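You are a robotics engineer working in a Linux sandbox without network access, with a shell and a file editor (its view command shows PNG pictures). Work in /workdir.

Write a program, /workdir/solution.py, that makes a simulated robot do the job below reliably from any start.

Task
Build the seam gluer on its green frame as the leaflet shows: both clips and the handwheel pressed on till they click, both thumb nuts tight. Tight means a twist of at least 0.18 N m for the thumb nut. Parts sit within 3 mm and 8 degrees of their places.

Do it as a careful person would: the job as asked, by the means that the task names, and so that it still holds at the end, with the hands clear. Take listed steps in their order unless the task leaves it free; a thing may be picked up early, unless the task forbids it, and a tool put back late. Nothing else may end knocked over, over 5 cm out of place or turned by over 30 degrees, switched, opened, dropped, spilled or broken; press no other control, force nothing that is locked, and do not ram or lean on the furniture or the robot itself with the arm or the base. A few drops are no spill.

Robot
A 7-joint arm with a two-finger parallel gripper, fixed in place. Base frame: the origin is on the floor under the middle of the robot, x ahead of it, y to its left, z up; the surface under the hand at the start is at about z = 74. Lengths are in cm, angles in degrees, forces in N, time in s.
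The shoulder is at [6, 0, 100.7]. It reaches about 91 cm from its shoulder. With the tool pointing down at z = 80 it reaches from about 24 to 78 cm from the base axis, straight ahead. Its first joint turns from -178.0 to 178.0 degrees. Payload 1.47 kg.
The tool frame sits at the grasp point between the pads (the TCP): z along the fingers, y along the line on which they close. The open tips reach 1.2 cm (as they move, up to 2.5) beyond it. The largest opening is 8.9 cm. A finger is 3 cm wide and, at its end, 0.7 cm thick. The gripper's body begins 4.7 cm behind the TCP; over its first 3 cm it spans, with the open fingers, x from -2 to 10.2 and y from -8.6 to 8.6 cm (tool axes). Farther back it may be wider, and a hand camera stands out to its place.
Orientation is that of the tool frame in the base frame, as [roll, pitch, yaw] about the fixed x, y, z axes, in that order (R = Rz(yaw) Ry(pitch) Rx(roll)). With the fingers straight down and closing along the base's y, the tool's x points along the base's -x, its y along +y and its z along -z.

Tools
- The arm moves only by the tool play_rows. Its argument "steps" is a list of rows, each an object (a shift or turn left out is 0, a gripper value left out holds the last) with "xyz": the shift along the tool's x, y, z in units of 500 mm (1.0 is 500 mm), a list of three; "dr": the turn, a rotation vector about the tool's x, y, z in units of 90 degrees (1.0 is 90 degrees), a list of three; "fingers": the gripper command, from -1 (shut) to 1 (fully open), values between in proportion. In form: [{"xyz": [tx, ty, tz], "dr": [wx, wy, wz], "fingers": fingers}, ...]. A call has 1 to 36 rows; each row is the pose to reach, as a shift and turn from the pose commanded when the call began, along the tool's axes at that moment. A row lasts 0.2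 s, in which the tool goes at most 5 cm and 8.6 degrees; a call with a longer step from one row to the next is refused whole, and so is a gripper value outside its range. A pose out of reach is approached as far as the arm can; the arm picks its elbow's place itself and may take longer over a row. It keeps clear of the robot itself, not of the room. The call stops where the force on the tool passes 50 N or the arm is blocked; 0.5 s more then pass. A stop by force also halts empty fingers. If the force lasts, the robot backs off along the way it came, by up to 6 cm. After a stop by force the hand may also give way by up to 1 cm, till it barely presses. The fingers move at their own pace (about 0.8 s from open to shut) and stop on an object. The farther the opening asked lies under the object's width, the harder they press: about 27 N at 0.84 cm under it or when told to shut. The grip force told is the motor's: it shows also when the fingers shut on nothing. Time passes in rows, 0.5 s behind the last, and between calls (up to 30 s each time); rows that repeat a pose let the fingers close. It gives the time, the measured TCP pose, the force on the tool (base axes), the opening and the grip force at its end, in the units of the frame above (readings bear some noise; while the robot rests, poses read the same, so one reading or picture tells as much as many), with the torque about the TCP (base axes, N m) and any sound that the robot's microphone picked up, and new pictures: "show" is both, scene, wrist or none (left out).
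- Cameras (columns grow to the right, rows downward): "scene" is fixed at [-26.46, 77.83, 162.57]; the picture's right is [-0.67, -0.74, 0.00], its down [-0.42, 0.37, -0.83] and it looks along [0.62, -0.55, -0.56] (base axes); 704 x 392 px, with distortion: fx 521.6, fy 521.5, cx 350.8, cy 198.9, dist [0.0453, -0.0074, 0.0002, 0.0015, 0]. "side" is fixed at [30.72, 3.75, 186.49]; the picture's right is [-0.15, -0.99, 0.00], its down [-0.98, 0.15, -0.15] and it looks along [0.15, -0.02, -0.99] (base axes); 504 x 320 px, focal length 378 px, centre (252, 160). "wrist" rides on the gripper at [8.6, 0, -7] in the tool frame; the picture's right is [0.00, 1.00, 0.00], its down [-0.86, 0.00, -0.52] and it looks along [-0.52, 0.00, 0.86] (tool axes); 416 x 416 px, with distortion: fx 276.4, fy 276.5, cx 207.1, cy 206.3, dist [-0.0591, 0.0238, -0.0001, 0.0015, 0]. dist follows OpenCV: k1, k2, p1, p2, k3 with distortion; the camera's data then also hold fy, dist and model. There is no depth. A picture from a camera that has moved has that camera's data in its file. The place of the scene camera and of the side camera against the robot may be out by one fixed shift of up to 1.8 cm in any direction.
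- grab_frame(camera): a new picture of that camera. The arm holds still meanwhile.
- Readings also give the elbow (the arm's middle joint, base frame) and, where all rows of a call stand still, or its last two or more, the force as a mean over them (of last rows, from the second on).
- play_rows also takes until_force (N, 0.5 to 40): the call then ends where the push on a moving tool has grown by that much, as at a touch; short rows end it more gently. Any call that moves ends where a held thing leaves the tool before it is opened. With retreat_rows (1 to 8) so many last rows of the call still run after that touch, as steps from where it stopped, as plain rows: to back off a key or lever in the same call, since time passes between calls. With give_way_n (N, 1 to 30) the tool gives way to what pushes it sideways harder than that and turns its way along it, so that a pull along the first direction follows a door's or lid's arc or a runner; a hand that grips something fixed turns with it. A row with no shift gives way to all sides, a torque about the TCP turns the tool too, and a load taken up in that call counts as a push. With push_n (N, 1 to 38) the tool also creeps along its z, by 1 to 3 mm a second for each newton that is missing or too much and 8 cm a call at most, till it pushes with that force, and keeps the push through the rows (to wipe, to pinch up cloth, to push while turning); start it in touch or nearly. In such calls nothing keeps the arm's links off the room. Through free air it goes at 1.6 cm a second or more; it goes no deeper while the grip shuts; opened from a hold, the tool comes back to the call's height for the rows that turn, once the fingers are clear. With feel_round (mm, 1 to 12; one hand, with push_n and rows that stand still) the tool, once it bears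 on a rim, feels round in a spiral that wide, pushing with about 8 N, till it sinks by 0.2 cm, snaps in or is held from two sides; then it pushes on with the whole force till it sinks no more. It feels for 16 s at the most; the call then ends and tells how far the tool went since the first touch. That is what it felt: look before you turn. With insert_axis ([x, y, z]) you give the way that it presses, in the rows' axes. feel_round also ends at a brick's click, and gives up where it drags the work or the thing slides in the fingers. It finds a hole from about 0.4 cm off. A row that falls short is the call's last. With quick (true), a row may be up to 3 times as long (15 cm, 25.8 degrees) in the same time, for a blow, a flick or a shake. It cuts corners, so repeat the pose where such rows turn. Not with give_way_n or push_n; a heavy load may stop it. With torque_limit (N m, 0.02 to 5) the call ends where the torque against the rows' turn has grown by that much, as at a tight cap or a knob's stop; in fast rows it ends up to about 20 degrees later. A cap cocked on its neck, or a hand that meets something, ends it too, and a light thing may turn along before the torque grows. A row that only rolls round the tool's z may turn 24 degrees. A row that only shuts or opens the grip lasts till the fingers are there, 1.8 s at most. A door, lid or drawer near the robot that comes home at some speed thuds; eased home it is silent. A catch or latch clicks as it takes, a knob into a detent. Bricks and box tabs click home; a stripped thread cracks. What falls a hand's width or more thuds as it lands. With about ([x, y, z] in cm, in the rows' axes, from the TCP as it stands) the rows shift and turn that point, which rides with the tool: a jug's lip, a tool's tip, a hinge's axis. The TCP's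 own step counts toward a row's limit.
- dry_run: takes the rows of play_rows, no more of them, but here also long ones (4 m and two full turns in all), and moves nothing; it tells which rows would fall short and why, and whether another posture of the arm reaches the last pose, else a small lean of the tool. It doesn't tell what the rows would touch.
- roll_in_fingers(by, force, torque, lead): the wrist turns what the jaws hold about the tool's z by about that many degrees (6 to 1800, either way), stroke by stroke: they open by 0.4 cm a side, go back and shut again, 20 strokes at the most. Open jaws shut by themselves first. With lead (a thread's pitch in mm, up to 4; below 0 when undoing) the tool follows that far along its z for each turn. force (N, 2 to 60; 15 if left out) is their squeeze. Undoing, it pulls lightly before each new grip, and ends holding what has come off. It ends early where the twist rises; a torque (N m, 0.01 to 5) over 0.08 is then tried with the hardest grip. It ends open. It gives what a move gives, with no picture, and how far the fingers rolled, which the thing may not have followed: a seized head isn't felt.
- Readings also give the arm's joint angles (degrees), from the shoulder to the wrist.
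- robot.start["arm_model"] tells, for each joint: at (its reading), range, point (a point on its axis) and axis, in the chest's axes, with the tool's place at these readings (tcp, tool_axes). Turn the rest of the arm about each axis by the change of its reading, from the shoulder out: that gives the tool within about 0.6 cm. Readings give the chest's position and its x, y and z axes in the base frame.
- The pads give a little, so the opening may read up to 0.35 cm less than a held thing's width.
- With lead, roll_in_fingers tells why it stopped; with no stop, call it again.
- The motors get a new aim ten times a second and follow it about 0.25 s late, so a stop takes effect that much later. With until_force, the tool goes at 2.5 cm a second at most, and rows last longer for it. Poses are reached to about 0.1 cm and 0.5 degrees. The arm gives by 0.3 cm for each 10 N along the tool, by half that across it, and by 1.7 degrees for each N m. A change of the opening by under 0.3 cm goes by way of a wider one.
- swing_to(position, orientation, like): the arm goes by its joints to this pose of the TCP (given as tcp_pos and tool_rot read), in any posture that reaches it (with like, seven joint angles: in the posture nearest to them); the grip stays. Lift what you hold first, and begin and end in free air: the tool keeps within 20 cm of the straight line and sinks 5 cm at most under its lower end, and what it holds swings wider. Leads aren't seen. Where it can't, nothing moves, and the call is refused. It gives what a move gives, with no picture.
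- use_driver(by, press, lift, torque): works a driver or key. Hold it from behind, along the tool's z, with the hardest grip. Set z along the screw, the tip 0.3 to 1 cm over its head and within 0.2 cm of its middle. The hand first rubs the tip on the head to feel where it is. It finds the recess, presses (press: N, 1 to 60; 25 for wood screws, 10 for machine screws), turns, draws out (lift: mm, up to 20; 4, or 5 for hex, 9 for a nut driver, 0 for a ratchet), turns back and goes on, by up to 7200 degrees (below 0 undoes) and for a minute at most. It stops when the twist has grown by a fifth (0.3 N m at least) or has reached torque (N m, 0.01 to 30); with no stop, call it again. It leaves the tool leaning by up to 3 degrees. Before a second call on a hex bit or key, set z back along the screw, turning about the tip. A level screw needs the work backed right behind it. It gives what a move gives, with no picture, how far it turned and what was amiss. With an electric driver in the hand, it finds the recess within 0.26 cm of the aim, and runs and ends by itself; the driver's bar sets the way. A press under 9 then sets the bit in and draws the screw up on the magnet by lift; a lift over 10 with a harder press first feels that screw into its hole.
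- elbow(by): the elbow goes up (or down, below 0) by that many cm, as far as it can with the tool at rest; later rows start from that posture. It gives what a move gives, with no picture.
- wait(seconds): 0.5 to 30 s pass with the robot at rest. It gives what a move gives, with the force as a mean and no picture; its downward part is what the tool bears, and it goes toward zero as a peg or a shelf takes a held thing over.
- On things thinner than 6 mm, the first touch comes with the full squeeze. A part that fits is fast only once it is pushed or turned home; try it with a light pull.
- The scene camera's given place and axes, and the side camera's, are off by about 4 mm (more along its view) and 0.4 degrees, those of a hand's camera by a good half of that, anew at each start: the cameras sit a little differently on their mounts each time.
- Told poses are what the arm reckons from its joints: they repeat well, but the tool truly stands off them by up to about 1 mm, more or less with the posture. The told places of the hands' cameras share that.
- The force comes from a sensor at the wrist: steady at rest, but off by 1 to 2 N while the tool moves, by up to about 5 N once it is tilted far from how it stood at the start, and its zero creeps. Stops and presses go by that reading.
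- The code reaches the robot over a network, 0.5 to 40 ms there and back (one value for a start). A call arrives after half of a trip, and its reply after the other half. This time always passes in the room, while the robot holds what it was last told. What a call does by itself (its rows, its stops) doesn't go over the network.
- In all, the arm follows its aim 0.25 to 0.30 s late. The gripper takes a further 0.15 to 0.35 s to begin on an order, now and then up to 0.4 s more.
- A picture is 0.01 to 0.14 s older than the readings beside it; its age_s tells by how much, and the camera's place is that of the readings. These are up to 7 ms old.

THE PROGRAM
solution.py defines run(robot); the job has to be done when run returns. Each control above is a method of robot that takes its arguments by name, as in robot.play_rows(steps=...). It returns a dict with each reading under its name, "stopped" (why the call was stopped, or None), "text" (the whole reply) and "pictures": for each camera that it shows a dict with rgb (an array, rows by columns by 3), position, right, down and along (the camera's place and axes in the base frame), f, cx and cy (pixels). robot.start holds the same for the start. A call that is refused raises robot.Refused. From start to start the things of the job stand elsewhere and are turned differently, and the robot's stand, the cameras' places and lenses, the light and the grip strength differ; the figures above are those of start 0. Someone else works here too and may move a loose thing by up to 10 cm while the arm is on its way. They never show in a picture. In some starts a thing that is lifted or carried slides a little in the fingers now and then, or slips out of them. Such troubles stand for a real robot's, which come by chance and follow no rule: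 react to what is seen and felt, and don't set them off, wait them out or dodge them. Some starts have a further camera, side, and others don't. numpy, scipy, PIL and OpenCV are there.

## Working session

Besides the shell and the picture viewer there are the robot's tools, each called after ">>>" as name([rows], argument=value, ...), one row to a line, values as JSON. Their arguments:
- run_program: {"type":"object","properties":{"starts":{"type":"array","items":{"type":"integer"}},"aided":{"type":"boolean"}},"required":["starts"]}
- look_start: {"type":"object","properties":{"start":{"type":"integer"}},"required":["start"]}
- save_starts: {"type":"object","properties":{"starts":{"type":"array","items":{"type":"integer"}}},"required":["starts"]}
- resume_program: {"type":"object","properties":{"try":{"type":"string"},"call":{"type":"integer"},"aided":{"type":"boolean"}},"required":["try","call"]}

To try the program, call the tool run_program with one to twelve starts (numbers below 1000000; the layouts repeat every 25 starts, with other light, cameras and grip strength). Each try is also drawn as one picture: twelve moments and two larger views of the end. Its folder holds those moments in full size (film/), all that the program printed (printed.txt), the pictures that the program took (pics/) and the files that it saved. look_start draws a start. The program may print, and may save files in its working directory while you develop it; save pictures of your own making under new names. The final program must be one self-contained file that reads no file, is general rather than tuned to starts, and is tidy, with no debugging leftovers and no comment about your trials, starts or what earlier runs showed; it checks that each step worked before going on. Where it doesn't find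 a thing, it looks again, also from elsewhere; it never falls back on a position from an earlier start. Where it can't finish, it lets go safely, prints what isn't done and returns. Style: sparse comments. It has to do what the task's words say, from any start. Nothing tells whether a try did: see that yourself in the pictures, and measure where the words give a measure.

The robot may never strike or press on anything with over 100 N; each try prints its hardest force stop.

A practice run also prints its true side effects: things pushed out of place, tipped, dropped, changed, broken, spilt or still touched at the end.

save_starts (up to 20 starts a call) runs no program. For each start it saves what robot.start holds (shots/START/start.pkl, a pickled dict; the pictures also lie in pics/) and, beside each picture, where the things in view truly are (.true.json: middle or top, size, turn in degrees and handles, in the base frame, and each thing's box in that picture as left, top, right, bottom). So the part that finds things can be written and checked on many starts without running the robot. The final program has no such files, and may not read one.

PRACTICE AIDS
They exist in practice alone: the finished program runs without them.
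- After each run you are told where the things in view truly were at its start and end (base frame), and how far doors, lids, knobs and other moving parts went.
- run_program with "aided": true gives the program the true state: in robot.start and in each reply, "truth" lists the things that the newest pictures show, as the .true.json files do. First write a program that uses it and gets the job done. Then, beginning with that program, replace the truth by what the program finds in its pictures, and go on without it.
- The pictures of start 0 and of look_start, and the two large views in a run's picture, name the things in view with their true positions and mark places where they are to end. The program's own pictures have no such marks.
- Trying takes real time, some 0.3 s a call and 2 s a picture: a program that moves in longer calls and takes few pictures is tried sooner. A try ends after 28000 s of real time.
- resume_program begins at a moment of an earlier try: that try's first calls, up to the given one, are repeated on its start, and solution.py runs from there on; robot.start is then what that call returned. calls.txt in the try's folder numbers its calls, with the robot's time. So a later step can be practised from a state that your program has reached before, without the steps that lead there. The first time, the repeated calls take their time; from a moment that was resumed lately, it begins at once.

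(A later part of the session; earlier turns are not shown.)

```bash
cd /workdir; ls; ls dev src; wc -l src/*.py; cat src/a_base.py
```

```text
data
dev
out
pics
runs
shots
solution.py
src
src_022
src_024
src_old
start0
dev:
all.py
build.py
c1.py
c10.py
c2.py
c3.py
c4.py
c5.py
c6.py
c7.py
c8.py
c9.py
e1.py
e2.py
e3.py
e4.py
ed.py
frame.pkl
g_fing.py
g_fix.py
g_frame.py
g_parts.py
geo.py
gfit.py
hooks.py
lg.sh
m1.py
mont.py
mosaic.py
o1
o2
p1.py
p2.py
p3.py
p4.py
p5.py
q.py
rv.py
sm.sh
st.sh
stress.py
survey.py
t1.py
t10.py
t11.py
t2.py
t3.py
t4.py
t4b.py
t5.py
t6.py
t7.py
t8.py
t9.py
truth.py
v1.py
v10.py
v11.py
v12.py
v13.py
v14.py
v15.py
v16.py
v2.py
v3.py
v4.py
v5.py
v6.py
v7.py
v8.py
v9.py
x1.py
xlib.py
xs.py

src:
a_base.py
b_shapes.py
c_fit.py
d_parts.py
e_hand.py
f_scene.py
g_arm.py
h_plan.py
i_work.py
   80 src/a_base.py
  132 src/b_shapes.py
  253 src/c_fit.py
  133 src/d_parts.py
   41 src/e_hand.py
  276 src/f_scene.py
  153 src/g_arm.py
  339 src/h_plan.py
  465 src/i_work.py
 1872 total
"""Builds the seam gluer. Lengths are in cm, angles in degrees, poses are 4 x 4 matrices."""
import bisect
import collections
import copy
import functools
import itertools
import re

import cv2
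import numpy as np
from scipy import ndimage
from scipy.spatial import cKDTree
from scipy.spatial.transform import Rotation

EX, EY, EZ = np.eye(3)


# ---------------------------------------------------------------- poses

def pose(p=(0, 0, 0), R=None):
    T = np.eye(4)
    T[:3, 3] = p
    if R is not None:
        T[:3, :3] = R
    return T


def shift(x=0.0, y=0.0, z=0.0):
    return pose((x, y, z))


def raised(T, by):
    return shift(z=by) @ T


def turn(axis, degrees):
    return pose(R=cv2.Rodrigues(np.radians(degrees) * np.asarray(axis, float))[0])


def inv(T):
    return pose(-T[:3, :3].T @ T[:3, 3], T[:3, :3].T)


def apply(T, P):
    return np.asarray(P, float) @ T[:3, :3].T + T[:3, 3]


def rotvec(R):
    return Rotation.from_matrix(R[:3, :3]).as_rotvec()


def angle(A, B):
    return np.degrees(2 * np.arcsin(min(np.linalg.norm(A[:3, :3] - B[:3, :3]) / 8 ** 0.5, 1)))


def gap(A, B):
    return np.linalg.norm(A[:3, 3] - B[:3, 3])


def heading(v):
    return np.degrees(np.arctan2(v[1], v[0]))


def wrap(a):
    return (a + 180) % 360 - 180


def unit(v):
    return v / np.maximum(np.linalg.norm(v, axis=-1, keepdims=True), 1e-9)


def nudge(T, d):
    """T shifted by d[:3] and turned about its own origin by d[3:] (radians)."""
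    return pose(T[:3, 3] + d[:3], cv2.Rodrigues(np.asarray(d[3:], float))[0] @ T[:3, :3])


def reading_pose(reply):
    return pose(reply["tcp_pos"], Rotation.from_euler("xyz", reply["tool_rot"], degrees=True).as_matrix())
```

```bash
cd /workdir; cat src/f_scene.py
```

```text
# ---------------------------------------------------------------- what lies where

TABLE_FRONT, KIT_REACH, CRADLE_LIFT = 35, 48, 0.44
LEDGES = (0.2, 1.2, 2.4, 5.0, 7.6, 9.6, 11.6)


class Thing:
    def __init__(self, kind, T, score=1.0):
        self.kind, self.T, self.score = kind, T, score
        self.loose, self.misses = kind in PARTS, 0

    @property
    def middle(self):
        return apply(self.T, self.kind.middle)


def apart(things):
    """The best thing at each spot, best first."""
    kept = []
    for thing in sorted(things, key=lambda t: -t.score):
        if thing.score > 0.2 and all(np.linalg.norm(thing.middle - t.middle) > 2.5 for t in kept):
            kept.append(thing)
    return kept


class Scene:
    """The things found so far, and the walls and boards around them."""

    def __init__(self, table):
        self.table = table
        self.things, self.borders, self.shunned = [], [], []
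        self.first_views, self.first_spots = [], []
        self.frame = None

    def solids(self, *but):
        return [(t.kind.shape, t.T) for t in self.things if t not in but] + self.borders

    def near(self, point, radius, *but):
        """The solids that come within radius of the point."""
        local = [(s, T, apply(inv(T), point)) for s, T in self.solids(*but)]
        return [(s, T) for s, T, p in local if np.linalg.norm(p - np.clip(p, s.low, s.high)) < radius]

    def usual_rests(self, kind):
        lifts = {PLATE: (0, 0.7, 1.4), FEED: (0, 0.7, 1.4), STEEL: (1.2,), RUBBER: (1.8,), ROD: (2.6,), WHEEL: (CRADLE_LIFT,)}
        return [kind.lying(np.eye(4), self.table + lift) for lift in lifts.get(kind, (0,))]

    def settle(self, kind, T, views, *but, free=False, trust=0.0):
        """The thing fitted to the pictures from about this pose. trust stands in for a colour that doesn't suit."""
        slack = leeway(0.5, 0.3 if kind.round == 1 else 0.03, 0.2, 8)
        if free or kind in (PLATE, FEED):
            slack = leeway(0.5, 0.8, 10, 8)
        others, P = self.near(apply(T, kind.middle), 12, *but), apply(T, kind.shape.wire[::23]) + 0.2 * EZ
        if len(views) > 1:
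            worth = [v.shows(P, others).mean() / gap(v.camera, T) for v in views]
            views = [views[k] for k in np.argsort(worth)[-5:] if worth[k] > 0] or views[:1]
        reach = int(np.clip(0.7 * views[0].f[0] / min(gap(v.camera, T) for v in views), 5, 14))
        T, share = fit(kind.shape, T, views, slack, others, (reach, 5, 3, 2, 1.5))
        return Thing(kind, T, share * max(colour_fit(kind, T, views, others), trust) * self.belongs(kind, T))

    def belongs(self, kind, T):
        """1 on the kit's patch of the table, less beyond it among other people's things, 0 in a board or wall."""
        if self.bordered(apply(T, kind.shape.wire[::9])).mean() > 0.1:
            return 0.0
        return np.clip(1 - (abs((inv(self.frame.T) @ T)[1, 3]) - KIT_REACH) / 25, 0, 1) if self.frame else 1.0

    def search(self, kind, flats, rests, tries=24, free=False):
        """The places where the pictures may show such a thing, best first."""
        seeds, views = [], [flat.view for flat in flats]
        lookalikes = kind.lookalikes if rests[0][2, 2] > 0.99 else [np.eye(4)]
        for flat in flats:
            spots = [spot for rest in rests for spot in flat.spots(kind, rest, 30)]
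            middles = np.reshape([apply(T, kind.middle) for _, T in spots], (-1, 3))
            sound = flat.view.shows(middles + [0, 0, 0.3], self.solids()) & ~self.taken(kind, middles)
            seeds += [(score, T) for score, T in itertools.compress(spots, sound) if not free or self.borne(kind, T, 2.5)]
        tried, found = [], []
        for _, T in sorted(seeds, key=lambda seed: -seed[0]):
            if len(tried) < tries and all(gap(T, U) > 0.7 or angle(T, kind.nearest_twin(U, T)) > 20 for U in tried):
                tried.append(T)
                found += [self.settle(kind, T @ S, views, free=free) for S in lookalikes]
        found = sorted(found, key=lambda t: -t.score)
        found += [self.settle(kind, t.T, views, free=free) for t in found[:5]]
        return sorted(found, key=lambda t: -t.score)

    def find_stray(self, kind, flats, expected):
        """The places where a missing part may lie, best first. Its expected lie is None if it has fallen."""
        views, rests = [flat.view for flat in flats], [RESTS[k] for k in steady_rests(kind) | {expected or 0}]
        found = self.search(kind, flats, self.usual_rests(kind), 16)[:6]
        for R in rests:
            found += self.search(kind, flats, [kind.lying(R, self.table)], 12)[:4]
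        found = self.weigh(found, views, expected)
        if not found or found[0].score < 0.65:
            lifted = [self.search(kind, flats, [kind.lying(R, self.table + z) for z in LEDGES], 16, True)[:4] for R in rests]
            found = apart(found + self.weigh(sum(lifted, []), views, expected))
        return apart(self.weigh(sum((self.other_lies(t, rests, views) for t in found[:3]), []), views, expected) + found)

    def other_lies(self, thing, rests, views):
        """The likeliest ways in which a part could lie at this spot, also on a slant."""
        kind, (T, rest) = thing.kind, resting(thing.kind, thing.T)
        yaw, floor = heading((T @ inv(RESTS[rest]))[:3, 0]), apply(T, kind.shape.wire)[:, 2].min()
        found = [thing]
        for R, a in itertools.product(rests, (0, 90, 180, 270)):
            for level in {self.table, max(self.table, round(floor, 1))}:
                U = kind.lying(turn(EZ, yaw + a) @ R, level)
                U = shift(*(thing.middle - apply(U, kind.middle))[:2]) @ U
                found.append(self.settle(kind, U, views, free=level > self.table))
        found = sorted(found, key=lambda t: -t.score)[:4]
        return found + [self.settle(kind, t.T, views, free=True) for t in found]

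    def grounded(self, kind, T, tilt=4.0, height=0.5):
        """The pose laid flat on the table or on the part's holder if it nearly lies there, else None."""
        U, rest = resting(kind, T)
        upright, middle = U @ inv(RESTS[rest]), apply(T, kind.middle)
        cradled = kind is WHEEL and any(t.kind is CRADLE and gap(t.T, T) < 3 for t in self.things)
        for lift in (0, REST.shape.high[2]) if kind in (PLATE, FEED) else (CRADLE_LIFT * cradled,):
            U = kind.lying(turn(EZ, heading(upright[:3, 0])) @ RESTS[rest], self.table + lift)
            off = middle - apply(U, kind.middle)
            if upright[2, 2] > np.cos(np.radians(tilt)) and abs(off[2]) < height:
                return shift(*off[:2]) @ U

    def weigh(self, found, views, expected):
        """Marks down odd lies, what few pictures show, and what was to be seen before the part fell."""
        weighed = []
        for thing in found:
            kind, P = thing.kind, apply(thing.T, thing.kind.shape.wire[::7])
            if P[:, 2].min() > self.table - 0.5 and not self.taken(kind, thing.middle[None])[0]:
                sight = sum(v.shows(P + [0, 0, 0.2], self.near(thing.middle, 20)).mean() for v in views)
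                score = thing.score * min(0.55 + 0.3 * sight, 1) * (1 if expected in (None, lie(kind, thing.T)) else 0.88)
                if self.grounded(kind, thing.T, 2, 0.15) is None:
                    score *= 0.94 if self.borne(kind, thing.T, 1.0) else 0.55
                if self.inside(apply(thing.T, kind.shape.cloud[::5])).mean() > 0.25:
                    score *= 0.55
                if expected is None and all(np.linalg.norm(thing.middle - spot) > 3 for spot in self.first_spots):
                    before = [v for v in self.first_views if v.shows(P).mean() > 0.5]
                    score -= 0.7 * max(self.settle(kind, thing.T, before).score - 0.2, 0) if before else 0
                weighed.append(Thing(kind, self.above_table(kind, resting(kind, thing.T)[0]), score))
        return apart(weighed)

    def inside(self, P, *but):
        """Which of these points lie in a solid."""
        solids = self.near(P.mean(0), np.linalg.norm(np.ptp(P, axis=0)), *but)
        return np.any([np.zeros(len(P), bool)] + [shape.contains(apply(inv(T), P)) for shape, T in solids], 0)

    def borne(self, kind, T, within):
        """Whether something lies that close under a part at this pose."""
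        P = apply(T, kind.shape.wire[::len(kind.shape.wire) // 60])
        P = np.vstack([P - drop * EZ for drop in np.arange(0, within + 0.01, 0.25)])
        return P[:, 2].min() < self.table or self.inside(P).any()

    def astray(self, thing, views):
        """The pose of a part that clearly isn't at its known place, else None."""
        shape, others = thing.kind.shape, self.near(thing.middle, 15, thing)
        if not self.in_sight(thing, views, 0.15):
            return None
        share = polish(shape, thing.T, views, leeway(0.05, 0.05, 0.5, 0.5), others)[1]
        guesses = [nudge(thing.T, np.r_[0, 0, up, np.radians(tilt) @ thing.T[:3, :3].T]) for up, tilt in (
            (0, (0, 0, 0)), (0.7, (0, 0, 0)), (1.5, (0, 0, 0)), (2.5, (0, 0, 0)), (1, (10, 0, 0)), (1, (-10, 0, 0)), (1, (0, 15, 0)), (1, (0, -15, 0)))]
        T, best = best_fit(fit(shape, guess, views, leeway(0.3, 0.5, 6, 3), others, (9, 5, 3, 2, 1.5)) for guess in guesses)
        T = thing.kind.nearest_twin(T, thing.T)
        off = np.abs(apply(T, thing.kind.middle) - thing.middle) > (0.28, 0.28, 0.4)
        return T if share < 0.25 or (best > 1.15 * share and (off.any() or angle(T, thing.T) > 7)) else None

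    def patch(self):
        """Points just over the table, wherever a part of the kit may lie."""
        P = apply(self.frame.T, np.mgrid[3 - TABLE_FRONT:TABLE_FRONT:3, 3 - KIT_REACH:KIT_REACH + 1:3, 1:2].reshape(3, -1).T)
        return P[~self.bordered(P + 1.5 * EX) & ~self.inside(P)]

    def shown_well(self, P, view):
        ok = np.linalg.norm(P - view.camera[:3, 3], axis=1) < 48
        ok[ok] = view.shows(P[ok], self.solids(), margin=28)
        return ok

    def lacks(self, kind):
        return kind.count - sum(t.kind is kind for t in self.things)

    def loose(self, kind):
        return [t for t in self.things if t.kind is kind and t.loose]

    def take_stock(self, flats, least):
        """Adds the things that are lacking, as far as the pictures show them that well."""
        for kind in (RUBBER, PAN, PLATE, FEED, CLIP, GUIDE, LOW, NUT, ROD, STEEL, REST, TALL, BLOCK, WHEEL):
            if self.lacks(kind):
                for thing in self.search(kind, flats, self.usual_rests(kind)):
                    if thing.score > least and self.lacks(kind) and not self.taken(kind, thing.middle[None])[0]:
                        self.things.append(Thing(kind, self.above_table(kind, thing.T), thing.score))

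    def add_holders(self, views):
        """The rack under the rollers and the cradle under the handwheel."""
        for kind, holder in ((RUBBER, RACK), (WHEEL, CRADLE)):
            for thing in self.loose(kind)[:self.lacks(holder)]:
                T = shift(*thing.T[:2, 3], self.table) @ turn(EZ, heading(thing.T[:3, 1]) - 90)
                self.things.append(self.settle(RACK, T, views) if holder is RACK else Thing(holder, T))

    def confirm(self, thing, views):
        """The thing as these pictures show it near its known pose, or None."""
        kind = thing.kind
        lookalikes = kind.lookalikes if thing.T[2, 2] > 0.99 else [np.eye(4)]
        starts = [nudge(thing.T @ S, np.r_[d, 0, 0, 0, np.radians(a)]) for S in lookalikes
                  for d, a in (((0, 0), 0), ((0, 0), 14), ((0, 0), -14), ((0.6, 0), 0), ((-0.6, 0), 0), ((0, 0.6), 0), ((0, -0.6), 0))]
        found = [self.settle(kind, T, views, thing, trust=0.65) for T in starts]
        best = max(found, key=lambda t: t.score * (1.06 if angle(t.T, thing.T) < 45 else 1))
        if best.score > 0.4:
            others = self.near(best.middle, 12, thing)
            flat = self.grounded(kind, best.T, height=0.2 if kind in (STEEL, RUBBER, ROD) else 0.45)
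            slack = leeway(0.3, 0.3, 3 if kind in (PLATE, FEED) else 0.3, 3) if flat is None else leeway(0.3, 0.005, 0.05, 3)
            T = polish(kind.shape, best.T if flat is None else flat, views, slack, others)[0]
            return Thing(kind, self.above_table(kind, T), best.score)

    def above_table(self, kind, T):
        return raised(T, max(self.table - apply(T, kind.shape.wire)[:, 2].min(), 0))

    def in_sight(self, thing, views, share=0.6):
        P, others = apply(thing.T, thing.kind.shape.wire[::7]) + [0, 0, 0.2], self.solids(thing)
        return [v for v in views if v.shows(P, others).mean() > share]

    def refine_near(self, centre, views):
        for thing in self.things:
            if thing.loose and thing is not centre and gap(thing.T, centre.T) < 12 and self.in_sight(thing, views):
                seen = self.settle(thing.kind, thing.T, views, thing)
                thing.T = self.above_table(thing.kind, seen.T) if seen.score > 0.55 else thing.T

    def recheck(self, views):
        """Forgets the loose parts that are no longer where they were."""
        for thing in [t for t in self.things if t.loose]:
            showing = self.in_sight(thing, views)
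            if showing and self.settle(thing.kind, thing.T, showing, thing).score < 0.35:
                self.things.remove(thing)

    def taken(self, kind, P, but=None):
        """Which points lie off the table or in a part that is known already."""
        out = self.bordered(P)
        if self.frame:
            out |= apply(inv(self.frame.T), P)[:, 0] < -TABLE_FRONT
        for thing in self.things:
            Q, shape = apply(inv(thing.T), P), thing.kind.shape
            if thing is not but and thing.kind in PARTS and (thing.kind is not PAN or kind is PAN or kind.grey):
                out |= np.all((Q > shape.low - 0.3) & (Q < shape.high + 0.3), 1)
        return out

    def find_borders(self, flats):
        """Long straight edges at table level round the frame: leaning boards behind it, walls beside it."""
        self.borders = []
        depth, side = np.arange(13, 62, 0.25), np.arange(-80, 80, 0.5)
        grid = np.dstack([*np.meshgrid(depth, side, indexing="ij"), np.zeros((len(depth), len(side)))])
        for yaw, swings in ((0, range(-6, 7)), (90, (0,)), (-90, (0,))):
            lines = []
            for T in (self.frame.T @ turn(EZ, yaw + a) for a in swings):
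                edge, seen = self.edge_map(flats, apply(T, grid), heading(T[:3, 1]))
                lined = ndimage.binary_closing(ndimage.uniform_filter1d(edge, 3, axis=1) > 0.4, np.ones((1, 7)))
                for i, run in ndimage.find_objects(ndimage.label(lined, [[0, 0, 0], [1, 1, 1], [0, 0, 0]])[0]):
                    a, b = side[run][[0, -1]]
                    ends = seen[i, :run.start][0, -6:].all(), seen[i, run.stop:][0, :6].all()
                    if b - a > (19 if all(ends) else 12) and yaw == 0:
                        a, b = a - (0.4 if ends[0] else 40), b + (0.4 if ends[1] else 40)
                        lines.append((depth[i][0] - edge[i, run].sum() / 20, T, depth[i][0], a, b, 15))
                    elif b - a > 12 and yaw != 0 and lined[i].sum() > 0.6 * seen[i].sum():
                        lines.append((depth[i][0], T, depth[i][0], -99, 99, 0))
            for _, T, d, a, b, back in sorted(lines, key=lambda line: line[0]):
                if not self.bordered(apply(T, [[d + 3, np.clip(0, a + 1.5, b - 1.5), 1]])).any():
                    outline = [(d - 1, -1), (d - 1 + back, 27 if back else 80), (d + 60, 27), (d + 60, -1)]
                    self.borders.append((Shape([Prism(1, a, b, outline)], 99), T))

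    def edge_map(self, flats, P, direction):
        """How clear an edge of that heading runs through each point of the table, and where any picture shows it."""
        edge, seen = np.zeros(P.shape[:2]), np.zeros(P.shape[:2])
        for flat in flats:
            plane = flat.edges(self.table)[round(direction / 180 * flat.WAYS) % flat.WAYS]
            at = np.float32((P[..., :2] - flat.xy[0, 0]) / flat.CELL)[..., ::-1].copy()
            edge += cv2.remap(cv2.dilate(plane, np.ones((3, 3), np.uint8)), at, None, cv2.INTER_LINEAR)
            seen += cv2.remap(flat.tints(self.table)[1], at, None, cv2.INTER_NEAREST)
        seen *= ~self.bordered(P.reshape(-1, 3)).reshape(seen.shape)
        return edge * (seen > 0) / np.maximum(seen, 1), seen > 0

    def bordered(self, P):
        return np.any([np.zeros(len(P), bool)] + [shape.contains(apply(inv(T), P)) for shape, T in self.borders], 0)
```

```bash
cd /workdir; cat src/i_work.py
```

```text
# ---------------------------------------------------------------- the job

# The leaflet's steps: the part, its seats in the frame's axes, the height where it first meets anything,
# and how far above its seat it may be let go where the fingers have no room.
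STEPS = (
    (PAN, [(0, 0, 1.0)], 7.4, 0.3),
    (LOW, [(0, -7.42, 4.0), (0, 7.42, 4.0)], 12.6, 1.0),
    (STEEL, [(0, 0, 5.8)], 13.0, 0.2),
    (ROD, [(2.78, 0, 6.6)], 13.0, 1.9),
    (TALL, [(0, -7.42, 5.83), (0, 7.42, 5.83)], 12.6, 0.3),
    (RUBBER, [(0, 0, 9.6)], 13.0, 0.2),
    (BLOCK, [(0, -7.42, 9.67), (0, 7.42, 9.67)], 12.6, 0.3),
    (CLIP, [(0, -7.42, 11.83), (0, 7.42, 11.83)], 12.6, 0.0),
    (WHEEL, [(0, -9.9, 5.8)], 5.8, 0.0),
    (PLATE, [(6.2, 0, 7.0)], 8.2, 0.7),
    (FEED, [(-5.52, 0, 7.4)], 10.6, 2.7),
    (GUIDE, [(-5.52, -4.4, 8.0), (-5.52, 4.4, 8.0)], 10.6, 0.2),
    (NUT, [(-6.92, -4.4, 10.05), (-6.92, 4.4, 10.05)], 10.6, 0.0),
)
THREAD, PITCH, TWIST = 0.85, 0.1, 0.25
LATCHING, PATIENCE = (CLIP, WHEEL), 18


class Job:
    def __init__(self, robot):
        self.arm, self.scene = Arm(robot), Scene(74.0)
        self.held = self.grip = self.width = None
        self.clues, self.lies, self.regrips = [], {}, 0
        self.dice = np.random.default_rng(0)
        self.undone = [(kind, seat, *rest) for kind, seats, *rest in STEPS for seat in seats]

    # Moving and looking

    def room(self, *but):
        return Room(self.scene, self.held, *but)

    def travel(self, goal, opening=None):
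        start, room, hanging = self.arm.aim, self.room(), 4.0
        widths = set(np.linspace(self.arm.width, self.arm.width if opening is None else opening, 3))
        if self.held:
            hanging = max(hanging, apply(inv(self.grip), self.held.kind.shape.wire)[:, 2].max())
        elif all(room.tightness(line(start, goal, 2.0), width, 1.5) < np.inf for width in widths):
            return self.arm.move(goal, opening=opening)
        if opening is None or opening < self.arm.width:
            return self.arm.move(room.aloft(start, hanging), room.aloft(goal, hanging), goal, opening=opening)
        self.arm.move(room.aloft(start, hanging))
        self.arm.move(room.aloft(goal, hanging), goal, opening=opening)

    def views_from(self, poses):
        views = []
        for T in poses:
            if not self.scene.frame:
                self.arm.move(T, opening=FULL_OPENING)
            elif self.room().tightness([T], FULL_OPENING, 1.0) < np.inf:
                self.travel(T, FULL_OPENING)
            else:
                continue
            views.append(self.arm.look())
        return views

    def flats(self, views):
        return [Flat(v, v.on_level([[v.c[0], 0.8 * v.c[1]]], self.scene.table)[0], min(42, 1.25 * (v.camera[2, 3] - self.scene.table)))
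                for v in views]

    def sweep(self, turned):
        z = self.scene.table
        near = [tool(around(45, a + turned, z + 28), a + turned) for a in (-50, -27, -2, 22, 46)]
        far = [tool(around(60, a + turned, z + 24.5), a + turned, 31) for a in (52, 36, 18, -2, -24)]
        return self.views_from(near + far)

    def comb(self, views=()):
        """Pictures that, with these, show each spot of the kit's patch twice."""
        scene, room, P = self.scene, self.room(), self.scene.patch()
        poses = [tool(around(r, a, scene.table + z), a + side, lean)
                 for r, a, z, side, lean in self.dice.uniform((34, -65, 21, -70, 0), (64, 65, 28, 70, 34), (400, 5))]
        poses = [T for T in poses if -31 < (inv(scene.frame.T) @ T)[1, 3] < 42 and room.tightness([T], FULL_OPENING, 1.5) < np.inf]
        sights = np.array([scene.shown_well(P, scene.first_views[0].moved(T)) for T in poses])
        wanted, chosen = 2 - sum((scene.shown_well(P, view) for view in views), np.zeros(len(P))), []
        while (gain := sights @ np.maximum(wanted, 0) ** 2).max() > 9:
            chosen.append(poses[gain.argmax()])
            wanted -= sights[gain.argmax()]
            sights[gain.argmax()] = False
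        return self.views_from(sorted(chosen, key=lambda T: heading(T[:3, 3] - SHOULDER)))

    def find_frame(self):
        """Finds the frame, and by it the camera's exact seat on the hand. Gives the pictures taken."""
        scene, views = self.scene, []
        self.arm.call("swing_to", position=[50, 0, 108], orientation=[180, 0, 0], like=[0, 0, 0, 97, 0, 88, 0])
        for turned, least in ((0, 0.18), (8, 0.14), (-8, 0.1)):
            views += self.sweep(turned)
            found = scene.search(FRAME, self.flats(views), scene.usual_rests(FRAME), tries=4)
            if found and found[0].score > least:
                break
        else:
            raise Mishap("the frame isn't in sight")
        T = pose(found[0].T[:3, 3]) @ turn(EZ, heading(found[0].T[:3, 0]))
        scene.things = [Thing(FRAME, T)]
        scene.frame = scene.things[0]
        scene.find_borders(self.flats(views))
        views += self.views_from([T @ turn(EZ, yaw) @ tool((out, 0, z), 0, lean) for yaw, lean, out, z in (
            (-90, 0, 9, 20), (-45, 20, 0, 19), (0, 0, 9, 20), (0, 25, -2, 20), (45, -10, 8, 22), (90, 0, 9, 20))])
        showing = [v for v in views if v.shows(apply(T, [FRAME.middle]), margin=30).all()]
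        fingers = finger_shape(self.arm.width)
        scene.frame.T, self.arm.correction = calibrate(FRAME.shape, T, showing, fingers, *find_fingers(fingers, views))
        scene.table = scene.frame.T[2, 3]
        for view in views:
            view.camera = view.camera @ self.arm.correction
        return views

    def survey(self):
        scene = self.scene
        views = scene.first_views = self.find_frame()
        for least in (0.55, 0.5, 0.35):
            if least > 0.35:
                views += self.comb(views)
                flats = self.flats(views)
                scene.find_borders(flats)
            scene.take_stock(flats, least)
            scene.add_holders(views)
            if not any(scene.lacks(kind) for kind in PARTS):
                break
        scene.first_spots = [t.middle for t in scene.things if t.loose]

    def views_of(self, spot, turns):
        """Pictures of a spot from above, with the camera toward each of these sides."""
        radius, azimuth = np.linalg.norm((spot - SHOULDER)[:2]), heading(spot - SHOULDER)
        height = max(spot[2] + 12, self.scene.table + 19.5)
        if radius > 68:
            return self.views_from([tool(around(62, azimuth + a / 8, height + 2), azimuth + a / 3, 28) for a in turns])
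        poses = [tool((*spot[:2], height), azimuth + a) @ shift(2.5) for a in turns]
        return self.views_from([self.room().aloft(T) for T in poses])

    def look_for(self, kind):
        """Looks where there are clues, then everywhere, till a loose part of this kind is found."""
        scene, expected = self.scene, self.lies.get(kind, 0)
        looks = [functools.partial(self.views_of, spot, (-70, 0, 70)) for spot in self.clues]
        looks += [self.comb, lambda: self.views_of(scene.frame.middle, (-140, -70, 0, 70, 140)), self.comb]
        self.clues, seen, checked = [], [], []
        for look in looks:
            views = look()
            scene.recheck(views)
            for guess in scene.find_stray(kind, self.flats(views), expected)[:2]:
                if guess.score > 0.3 and all(np.linalg.norm(guess.middle - spot) > 2.5 for spot in checked):
                    checked.append(guess.middle)
                    close = self.views_of(guess.middle, (-100, -35, 35, 100))
                    seen = apart(seen + scene.find_stray(kind, self.flats(close), expected))
                    if seen and seen[0].score > 0.55:
                        return scene.things.append(seen[0])
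        if not seen or seen[0].score < 0.3:
            raise Mishap(f"no {kind.name} is in sight", 6)
        scene.things.append(seen[0])

    def lose(self, thing, fallen=False, clues=None):
        """Notes that a part has to be looked for."""
        self.scene.things.remove(thing)
        self.lies[thing.kind] = None if fallen else lie(thing.kind, thing.T)
        self.clues = clues or [thing.middle]

    # Taking

    def plan(self, thing, place):
        room = self.room(thing)
        direct = lie(thing.kind, thing.T) == 0 and choose_plan(room, thing, place, 9.0 if self.regrips < 2 else 25.0)
        return direct or choose_plan(room, thing, Spare(room, thing), 99.0) or choose_plan(room, thing, place, 25.0)

    def approach(self, thing, place):
        """Goes above the thing and makes sure where it lies. Gives the plan for taking it, or None."""
        arm, plan = self.arm, self.plan(thing, place)
        for _ in range(4):
            if plan:
                self.travel(raised(plan.at, HOVER), max(plan.opening, 5.5))
            views = [arm.look()] if plan else self.views_of(thing.middle, (-60, 0, 60))
            seen = self.scene.confirm(thing, views)
            if not seen:
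                self.lose(thing)
                raise Mishap(f"the {thing.kind.name} isn't where it was")
            thing.T = seen.T
            self.scene.refine_near(thing, views)
            plan = self.plan(thing, place)
            if not plan or (gap(arm.pose, raised(plan.at, HOVER)) < 1.6 and angle(arm.pose, plan.at) < 17):
                return plan
        self.travel(raised(plan.at, HOVER), plan.opening)
        return plan

    def rescue(self, thing):
        """Gets a part that can't be taken to a better spot: pinched anyhow, or drawn with the fingertips on top of it."""
        arm, way = self.arm, choose_rescue(self.room(thing), thing)
        if not way:
            self.lose(thing, fallen=True)
            raise Mishap(f"there is no way to take the {thing.kind.name}", 4)
        at, opening, by = way
        self.scene.shunned.append(at)
        self.travel(raised(at, HOVER), opening)
        above = arm.probe(raised(at, 1.0), 6, 0.5)
        if above and opening:
            arm.probe(at, 5, 0.2)
            arm.fingers(0)
            if by is None and arm.width > 0.5:
                self.held, self.grip, self.width = thing, inv(thing.T) @ arm.pose, arm.width
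                arm.rise(HOVER)
                return self.set_down()
            if arm.width > 0.5:
                arm.rise(0.15)
                arm.probe(pose(by) @ arm.aim, 14, 0.5)
            arm.fingers(opening)
        elif above and not arm.probe(raised(at, -0.6), 3, 0.1):
            end = pose(by) @ raised(arm.pose, -0.35)
            arm.rise(-0.35, step=0.1)
            arm.probe(end, 14, 0.5)
        thing.T = shift(*(arm.pose - at)[:2, 3]) @ thing.T
        self.lose(thing)
        arm.rise(HOVER)

    def take(self, thing, plan):
        arm = self.arm
        arm.move(raised(plan.at, HOVER), opening=plan.opening)
        if arm.probe(raised(plan.at, 1.0), 6, 0.5):
            arm.probe(plan.at, 5, 0.2)
        if gap(arm.pose, plan.at) < 0.3:
            arm.fingers(0)
            if -0.45 < arm.width - plan.width < 0.25:
                self.held, self.grip, self.width = thing, plan.grip @ inv(plan.at) @ arm.pose, arm.width
                return arm.rise(HOVER)
            arm.fingers(plan.opening)
        self.scene.shunned.append(plan.at)
        thing.misses += 1
        arm.rise(HOVER)
        raise Mishap(f"the grip on the {thing.kind.name} failed")

    def check_hold(self):
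        if abs(self.arm.width - self.width) > 0.4:
            raise Mishap(f"the {self.held.kind.name} slipped")

    def see_held(self, view):
        """Corrects the grip. The part is taken to have slid or turned between the pads only on clear signs."""
        shape, start = self.held.kind.shape, view.hand @ inv(self.grip)
        others, R = self.scene.near(start[:3, 3], 12, self.held), view.hand[:3, :3]
        level = np.c_[unit(np.cross(R[:, 1], EZ)), R[:, 1], EZ]
        firm = np.kron(np.eye(2), level) @ np.diag([0.2, 0.03, 0.005, *np.radians([0.1, 0.05, 0.3])])
        loose = np.kron(np.eye(2), R) @ np.diag([0.4, 0.04, 0.4, *np.radians([0.5, 6, 0.5])])
        T, share = polish(shape, fit(shape, start, [view], firm, others, (7, 5, 3, 2, 1.5))[0], [view], firm, others)
        guesses = [nudge(start, np.r_[R @ [dx, 0, dz], np.radians(tip) * R[:, 1]]) for dx, dz, tip in (
            (0, 0, 0), (0, 0.5, 0), (0.6, 0, 0), (-0.6, 0, 0), (0, 0, 14), (0, 0, -14), (0, 1, 0), (0, 0, 30), (0, 0, -30))]
        slid = best_fit(fit(shape, guess, [view], loose, others, (9, 5, 3, 2, 1.5, 1.5)) for guess in guesses)[0]
        slid, slid_share = polish(shape, slid, [view], loose, others)
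        if slid_share > max(1.2 * share, share + 0.12, 0.35):
            self.grip = inv(slid) @ view.hand
        elif share > 0.3:
            self.grip = inv(nudge(T, np.r_[(start - T)[:3, 3] * (0.5 if gap(start, T) < 0.2 else 0), 0, 0, 0])) @ view.hand

    # Putting

    def line_up(self, plan):
        """Brings the held part to where its way into the place begins. Gives the tool's last pose, and the drop."""
        arm, place, goal = self.arm, plan.place, plan.goal
        self.travel(place.lookout @ goal @ self.grip)
        for _ in range(3):
            self.check_hold()
            self.see_held(arm.look())
            goal = place.kind.nearest_twin(goal, arm.pose @ inv(self.grip))
            at = goal @ self.grip
            cost, drop = place.rate(self.room(), at, plan.width)
            if cost == np.inf and (gap(at, plan.goal @ plan.grip) > 0.6 or angle(at, plan.goal @ plan.grip) > 5):
                raise Mishap(f"the {place.kind.name} has slid too far")
            if gap(arm.pose, place.lookout @ at) < 0.4 and angle(arm.pose, at) < 3:
                break
            arm.move(place.lookout @ at)
        arm.move(*([raised(place.start @ at, place.lookout[2, 3])] if place.kind is WHEEL else []), place.start @ at)
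        return at, drop if cost < np.inf else plan.drop

    def insert(self, goal, way):
        """Feeds the held part along way, feeling for the opening if it meets a rim. Gives whether it got there."""
        arm = self.arm
        for at_rim in (False, True):
            if at_rim:
                arm.feel(way)
            if (goal - arm.pose)[:3, 3] @ way > 0:
                arm.probe(pose(0.1 * way) @ goal, 7, 0.25)
            self.check_hold()
            if (goal - arm.pose)[:3, 3] @ way < 0.3:
                return True
        return False

    def press(self, at, way):
        """Pushes the held part home, harder and harder. Gives whether it clicked."""
        arm = self.arm
        arm.heard["snap"] = 0
        if self.insert(pose(-0.55 * way) @ at, way):
            for beyond in (0.6, 1.2, 1.8):
                if not arm.heard["snap"]:
                    arm.probe(pose(beyond * way) @ at, 25, 0.12)
        return arm.heard["snap"] > 0

    def put(self, plan):
        arm, place = self.arm, plan.place
        for _ in range(3):
            at, drop = self.line_up(plan)
            free = arm.force
            if isinstance(place, Seat) and place.kind in LATCHING:
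                home = self.press(at, place.way)
            else:
                home = self.insert(raised(at, drop), place.way)
            arm.ease(place.way, free)
            if home:
                return self.let_go(at @ inv(self.grip), max(place.lead - drop, HOVER))
            self.check_hold()
            arm.move(place.start @ at, step=1.0)
        raise Mishap(f"the {place.kind.name} doesn't go in")

    def let_go(self, T, rise):
        self.arm.fingers(self.arm.width + 0.55)
        self.held.T, self.held = T, None
        self.arm.rise(rise)

    def set_down(self):
        """Puts the held part on a free patch of the table, however it hangs in the fingers."""
        arm, room, thing = self.arm, self.room(), self.held
        spare = Spare(room, thing)
        cost, drop, goal = spare.best(room, Grip(self.grip, self.width))
        unsure = cost == np.inf or abs(arm.width - self.width) > 0.4
        at = raised(tool(spare.T[:3, 3], 0), fingertip(arm.width)) if unsure else raised(goal, drop) @ self.grip
        self.travel(raised(at, 10))
        free = arm.force
        arm.probe(raised(at, -0.3), 4, 0.25)
        arm.ease(-EZ, free)
        self.let_go(arm.pose @ inv(self.grip), HOVER)
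        self.lose(thing, unsure)

    def recover(self):
        """Gets the hand into free air and empties it. Notes where a lost part may have fallen."""
        arm, thing = self.arm, self.held
        height = self.scene.table + 19.5 - arm.aim[2, 3]
        if height > 0.5:
            arm.follow(line(arm.aim, raised(arm.aim, min(height, HOVER + 5)), 1.2))
        if thing and arm.width > 0.3:
            self.set_down()
        elif thing:
            here, back = arm.pose[:3, 3], (thing.middle - arm.pose[:3, 3]) * [1, 1, 0]
            steps = np.linspace(0, 1, int(np.linalg.norm(back) / 16) + 2)
            self.lose(thing, True, [np.r_[(here + back * s)[:2], self.scene.table] for s in (steps[1:] + steps[:-1]) / 2])
            self.held = None

    # Finishing

    def inspect(self, thing):
        """Gives whether the part sits where it was put; if not, its pose is corrected."""
        views = [self.arm.look()]
        if self.scene.astray(thing, views) is not None:
            views += self.views_of(thing.middle, (-60, 60))
            T = self.scene.astray(thing, views)
            hangs = T is not None and np.linalg.norm((T - thing.T)[:2, 3]) < 0.4
            if hangs and thing.kind in (LOW, TALL, BLOCK, PLATE, FEED, GUIDE):
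                self.tamp(thing, 10)
                T = self.scene.astray(thing, self.views_of(thing.middle, (-60, 0, 60)))
            if T is not None:
                thing.T = T
                return False
        return True

    def tamp(self, thing, force):
        """Presses a part into its place with the shut fingers."""
        arm, room, yaw = self.arm, self.room(thing), heading(self.scene.frame.T[:3, 0])
        way, spot, turns = -EZ, np.r_[thing.middle[:2], apply(thing.T, thing.kind.shape.wire)[:, 2].max()], (0, 90, -90)
        if thing.kind is WHEEL:
            way, spot, turns = thing.T[:3, 1], thing.middle - 2.55 * thing.T[:3, 1] - 0.5 * EZ, (-90,)
        at = max((raised(tool(spot, yaw + a), fingertip(0)) for a in turns), key=lambda T: room.clearance(T, 0))
        start = pose(-1.2 * way) @ at
        self.travel(raised(start, HOVER), 0)
        if arm.probe(start, force, 0.3):
            arm.probe(pose(force / STIFFNESS * way) @ at, force, 0.15)
        arm.move(pose(-1.2 * way) @ arm.pose, raised(start, HOVER), step=1.0)

    def mind_latches(self):
        """A latch pops as it comes loose. They are all pressed again till a snap has answered each pop."""
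        heard = self.arm.heard
        heard["snap"] = 0
        for thing in 2 * [t for t in self.scene.things if t.kind in LATCHING and not t.loose]:
            if heard["pop"] > heard["snap"]:
                self.tamp(thing, 20)
        if heard["pop"] > heard["snap"]:
            print("A clip or the handwheel may be loose.")
        heard.clear()

    def tighten(self, nut):
        """Runs the nut down its stud. Gives whether the twist was reached after a fair number of turns."""
        arm, rolled, tight = self.arm, 0.0, False
        nut.T = raised(nut.T, -THREAD)
        spot = apply(nut.T, [0, 0, 0.65 + fingertip(2.6)])
        at = tool(spot, heading(spot - SHOULDER))
        self.travel(raised(at, HOVER), 3.6)
        arm.probe(at, 5, 0.3)
        for _ in range(9):
            arm.call("roll_in_fingers", by=720, lead=10 * PITCH, torque=TWIST)
            rolled += float(re.search(r"fingers rolled: (-?[\d.]+)", arm.reply["text"])[1])
            stop = arm.reply["stopped"] or ""
            tight = "torque" in stop and rolled > 0.4 * 360 * THREAD / PITCH
            if tight or "hold nothing" in stop:
                break
            if "torque" in stop:
                arm.call("roll_in_fingers", by=-180)
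            arm.move(pose(spot, arm.aim[:3, :3]), opening=3.6)
        arm.rise(HOVER)
        return tight

    def attempt(self, place):
        """Takes a part to its place, or to where it can be taken better. Gives whether it is seated."""
        kind, scene = place.kind, self.scene
        if not scene.loose(kind) or self.clues:
            self.look_for(kind)
        thing = min(scene.loose(kind), key=lambda t: t.misses + 0.01 * gap(t.T, place.T))
        plan = self.approach(thing, place)
        if not plan or thing.misses > 2:
            self.rescue(thing)
            return False
        turned = lie(kind, thing.T) != 0
        self.take(thing, plan)
        self.put(plan)
        if plan.place is not place:
            self.regrips, thing.misses = self.regrips + 1, 0
            if turned:
                self.lose(thing)
            return False
        fast = kind is not NUT or self.tighten(thing)
        if kind not in LATCHING and not (self.inspect(thing) and fast):
            raise Mishap(f"the {kind.name} doesn't sit right")
        thing.loose = False
        return True

    def mount(self, kind, seat, mouth, drop):
        place = Seat(kind, self.scene.frame.T @ shift(*seat), mouth + 1.0 - seat[2], drop)
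        self.regrips, self.scene.shunned = 0, []
        patience = PATIENCE
        while patience > 0:
            try:
                if patience < PATIENCE:
                    self.recover()
                if self.attempt(place):
                    return
                patience -= 1
            except Mishap as mishap:
                print(f"{mishap}; trying again")
                patience -= mishap.weight
        raise Mishap(f"the {kind.name} couldn't be seated")

    def build(self):
        self.survey()
        while self.undone:
            self.mount(*self.undone[0])
            self.mind_latches()
            self.undone.pop(0)


def run(robot):
    job = Job(robot)
    try:
        job.build()
    except Mishap as mishap:
        print(f"Stopped: {mishap}. Not done:", ", ".join(kind.name for kind, *_ in job.undone))
    try:
        job.recover()
        job.arm.rise(max(job.scene.table + 27 - job.arm.aim[2, 3], 0))
    except Mishap as mishap:
        print(f"The hand couldn't be drawn back: {mishap}")
```

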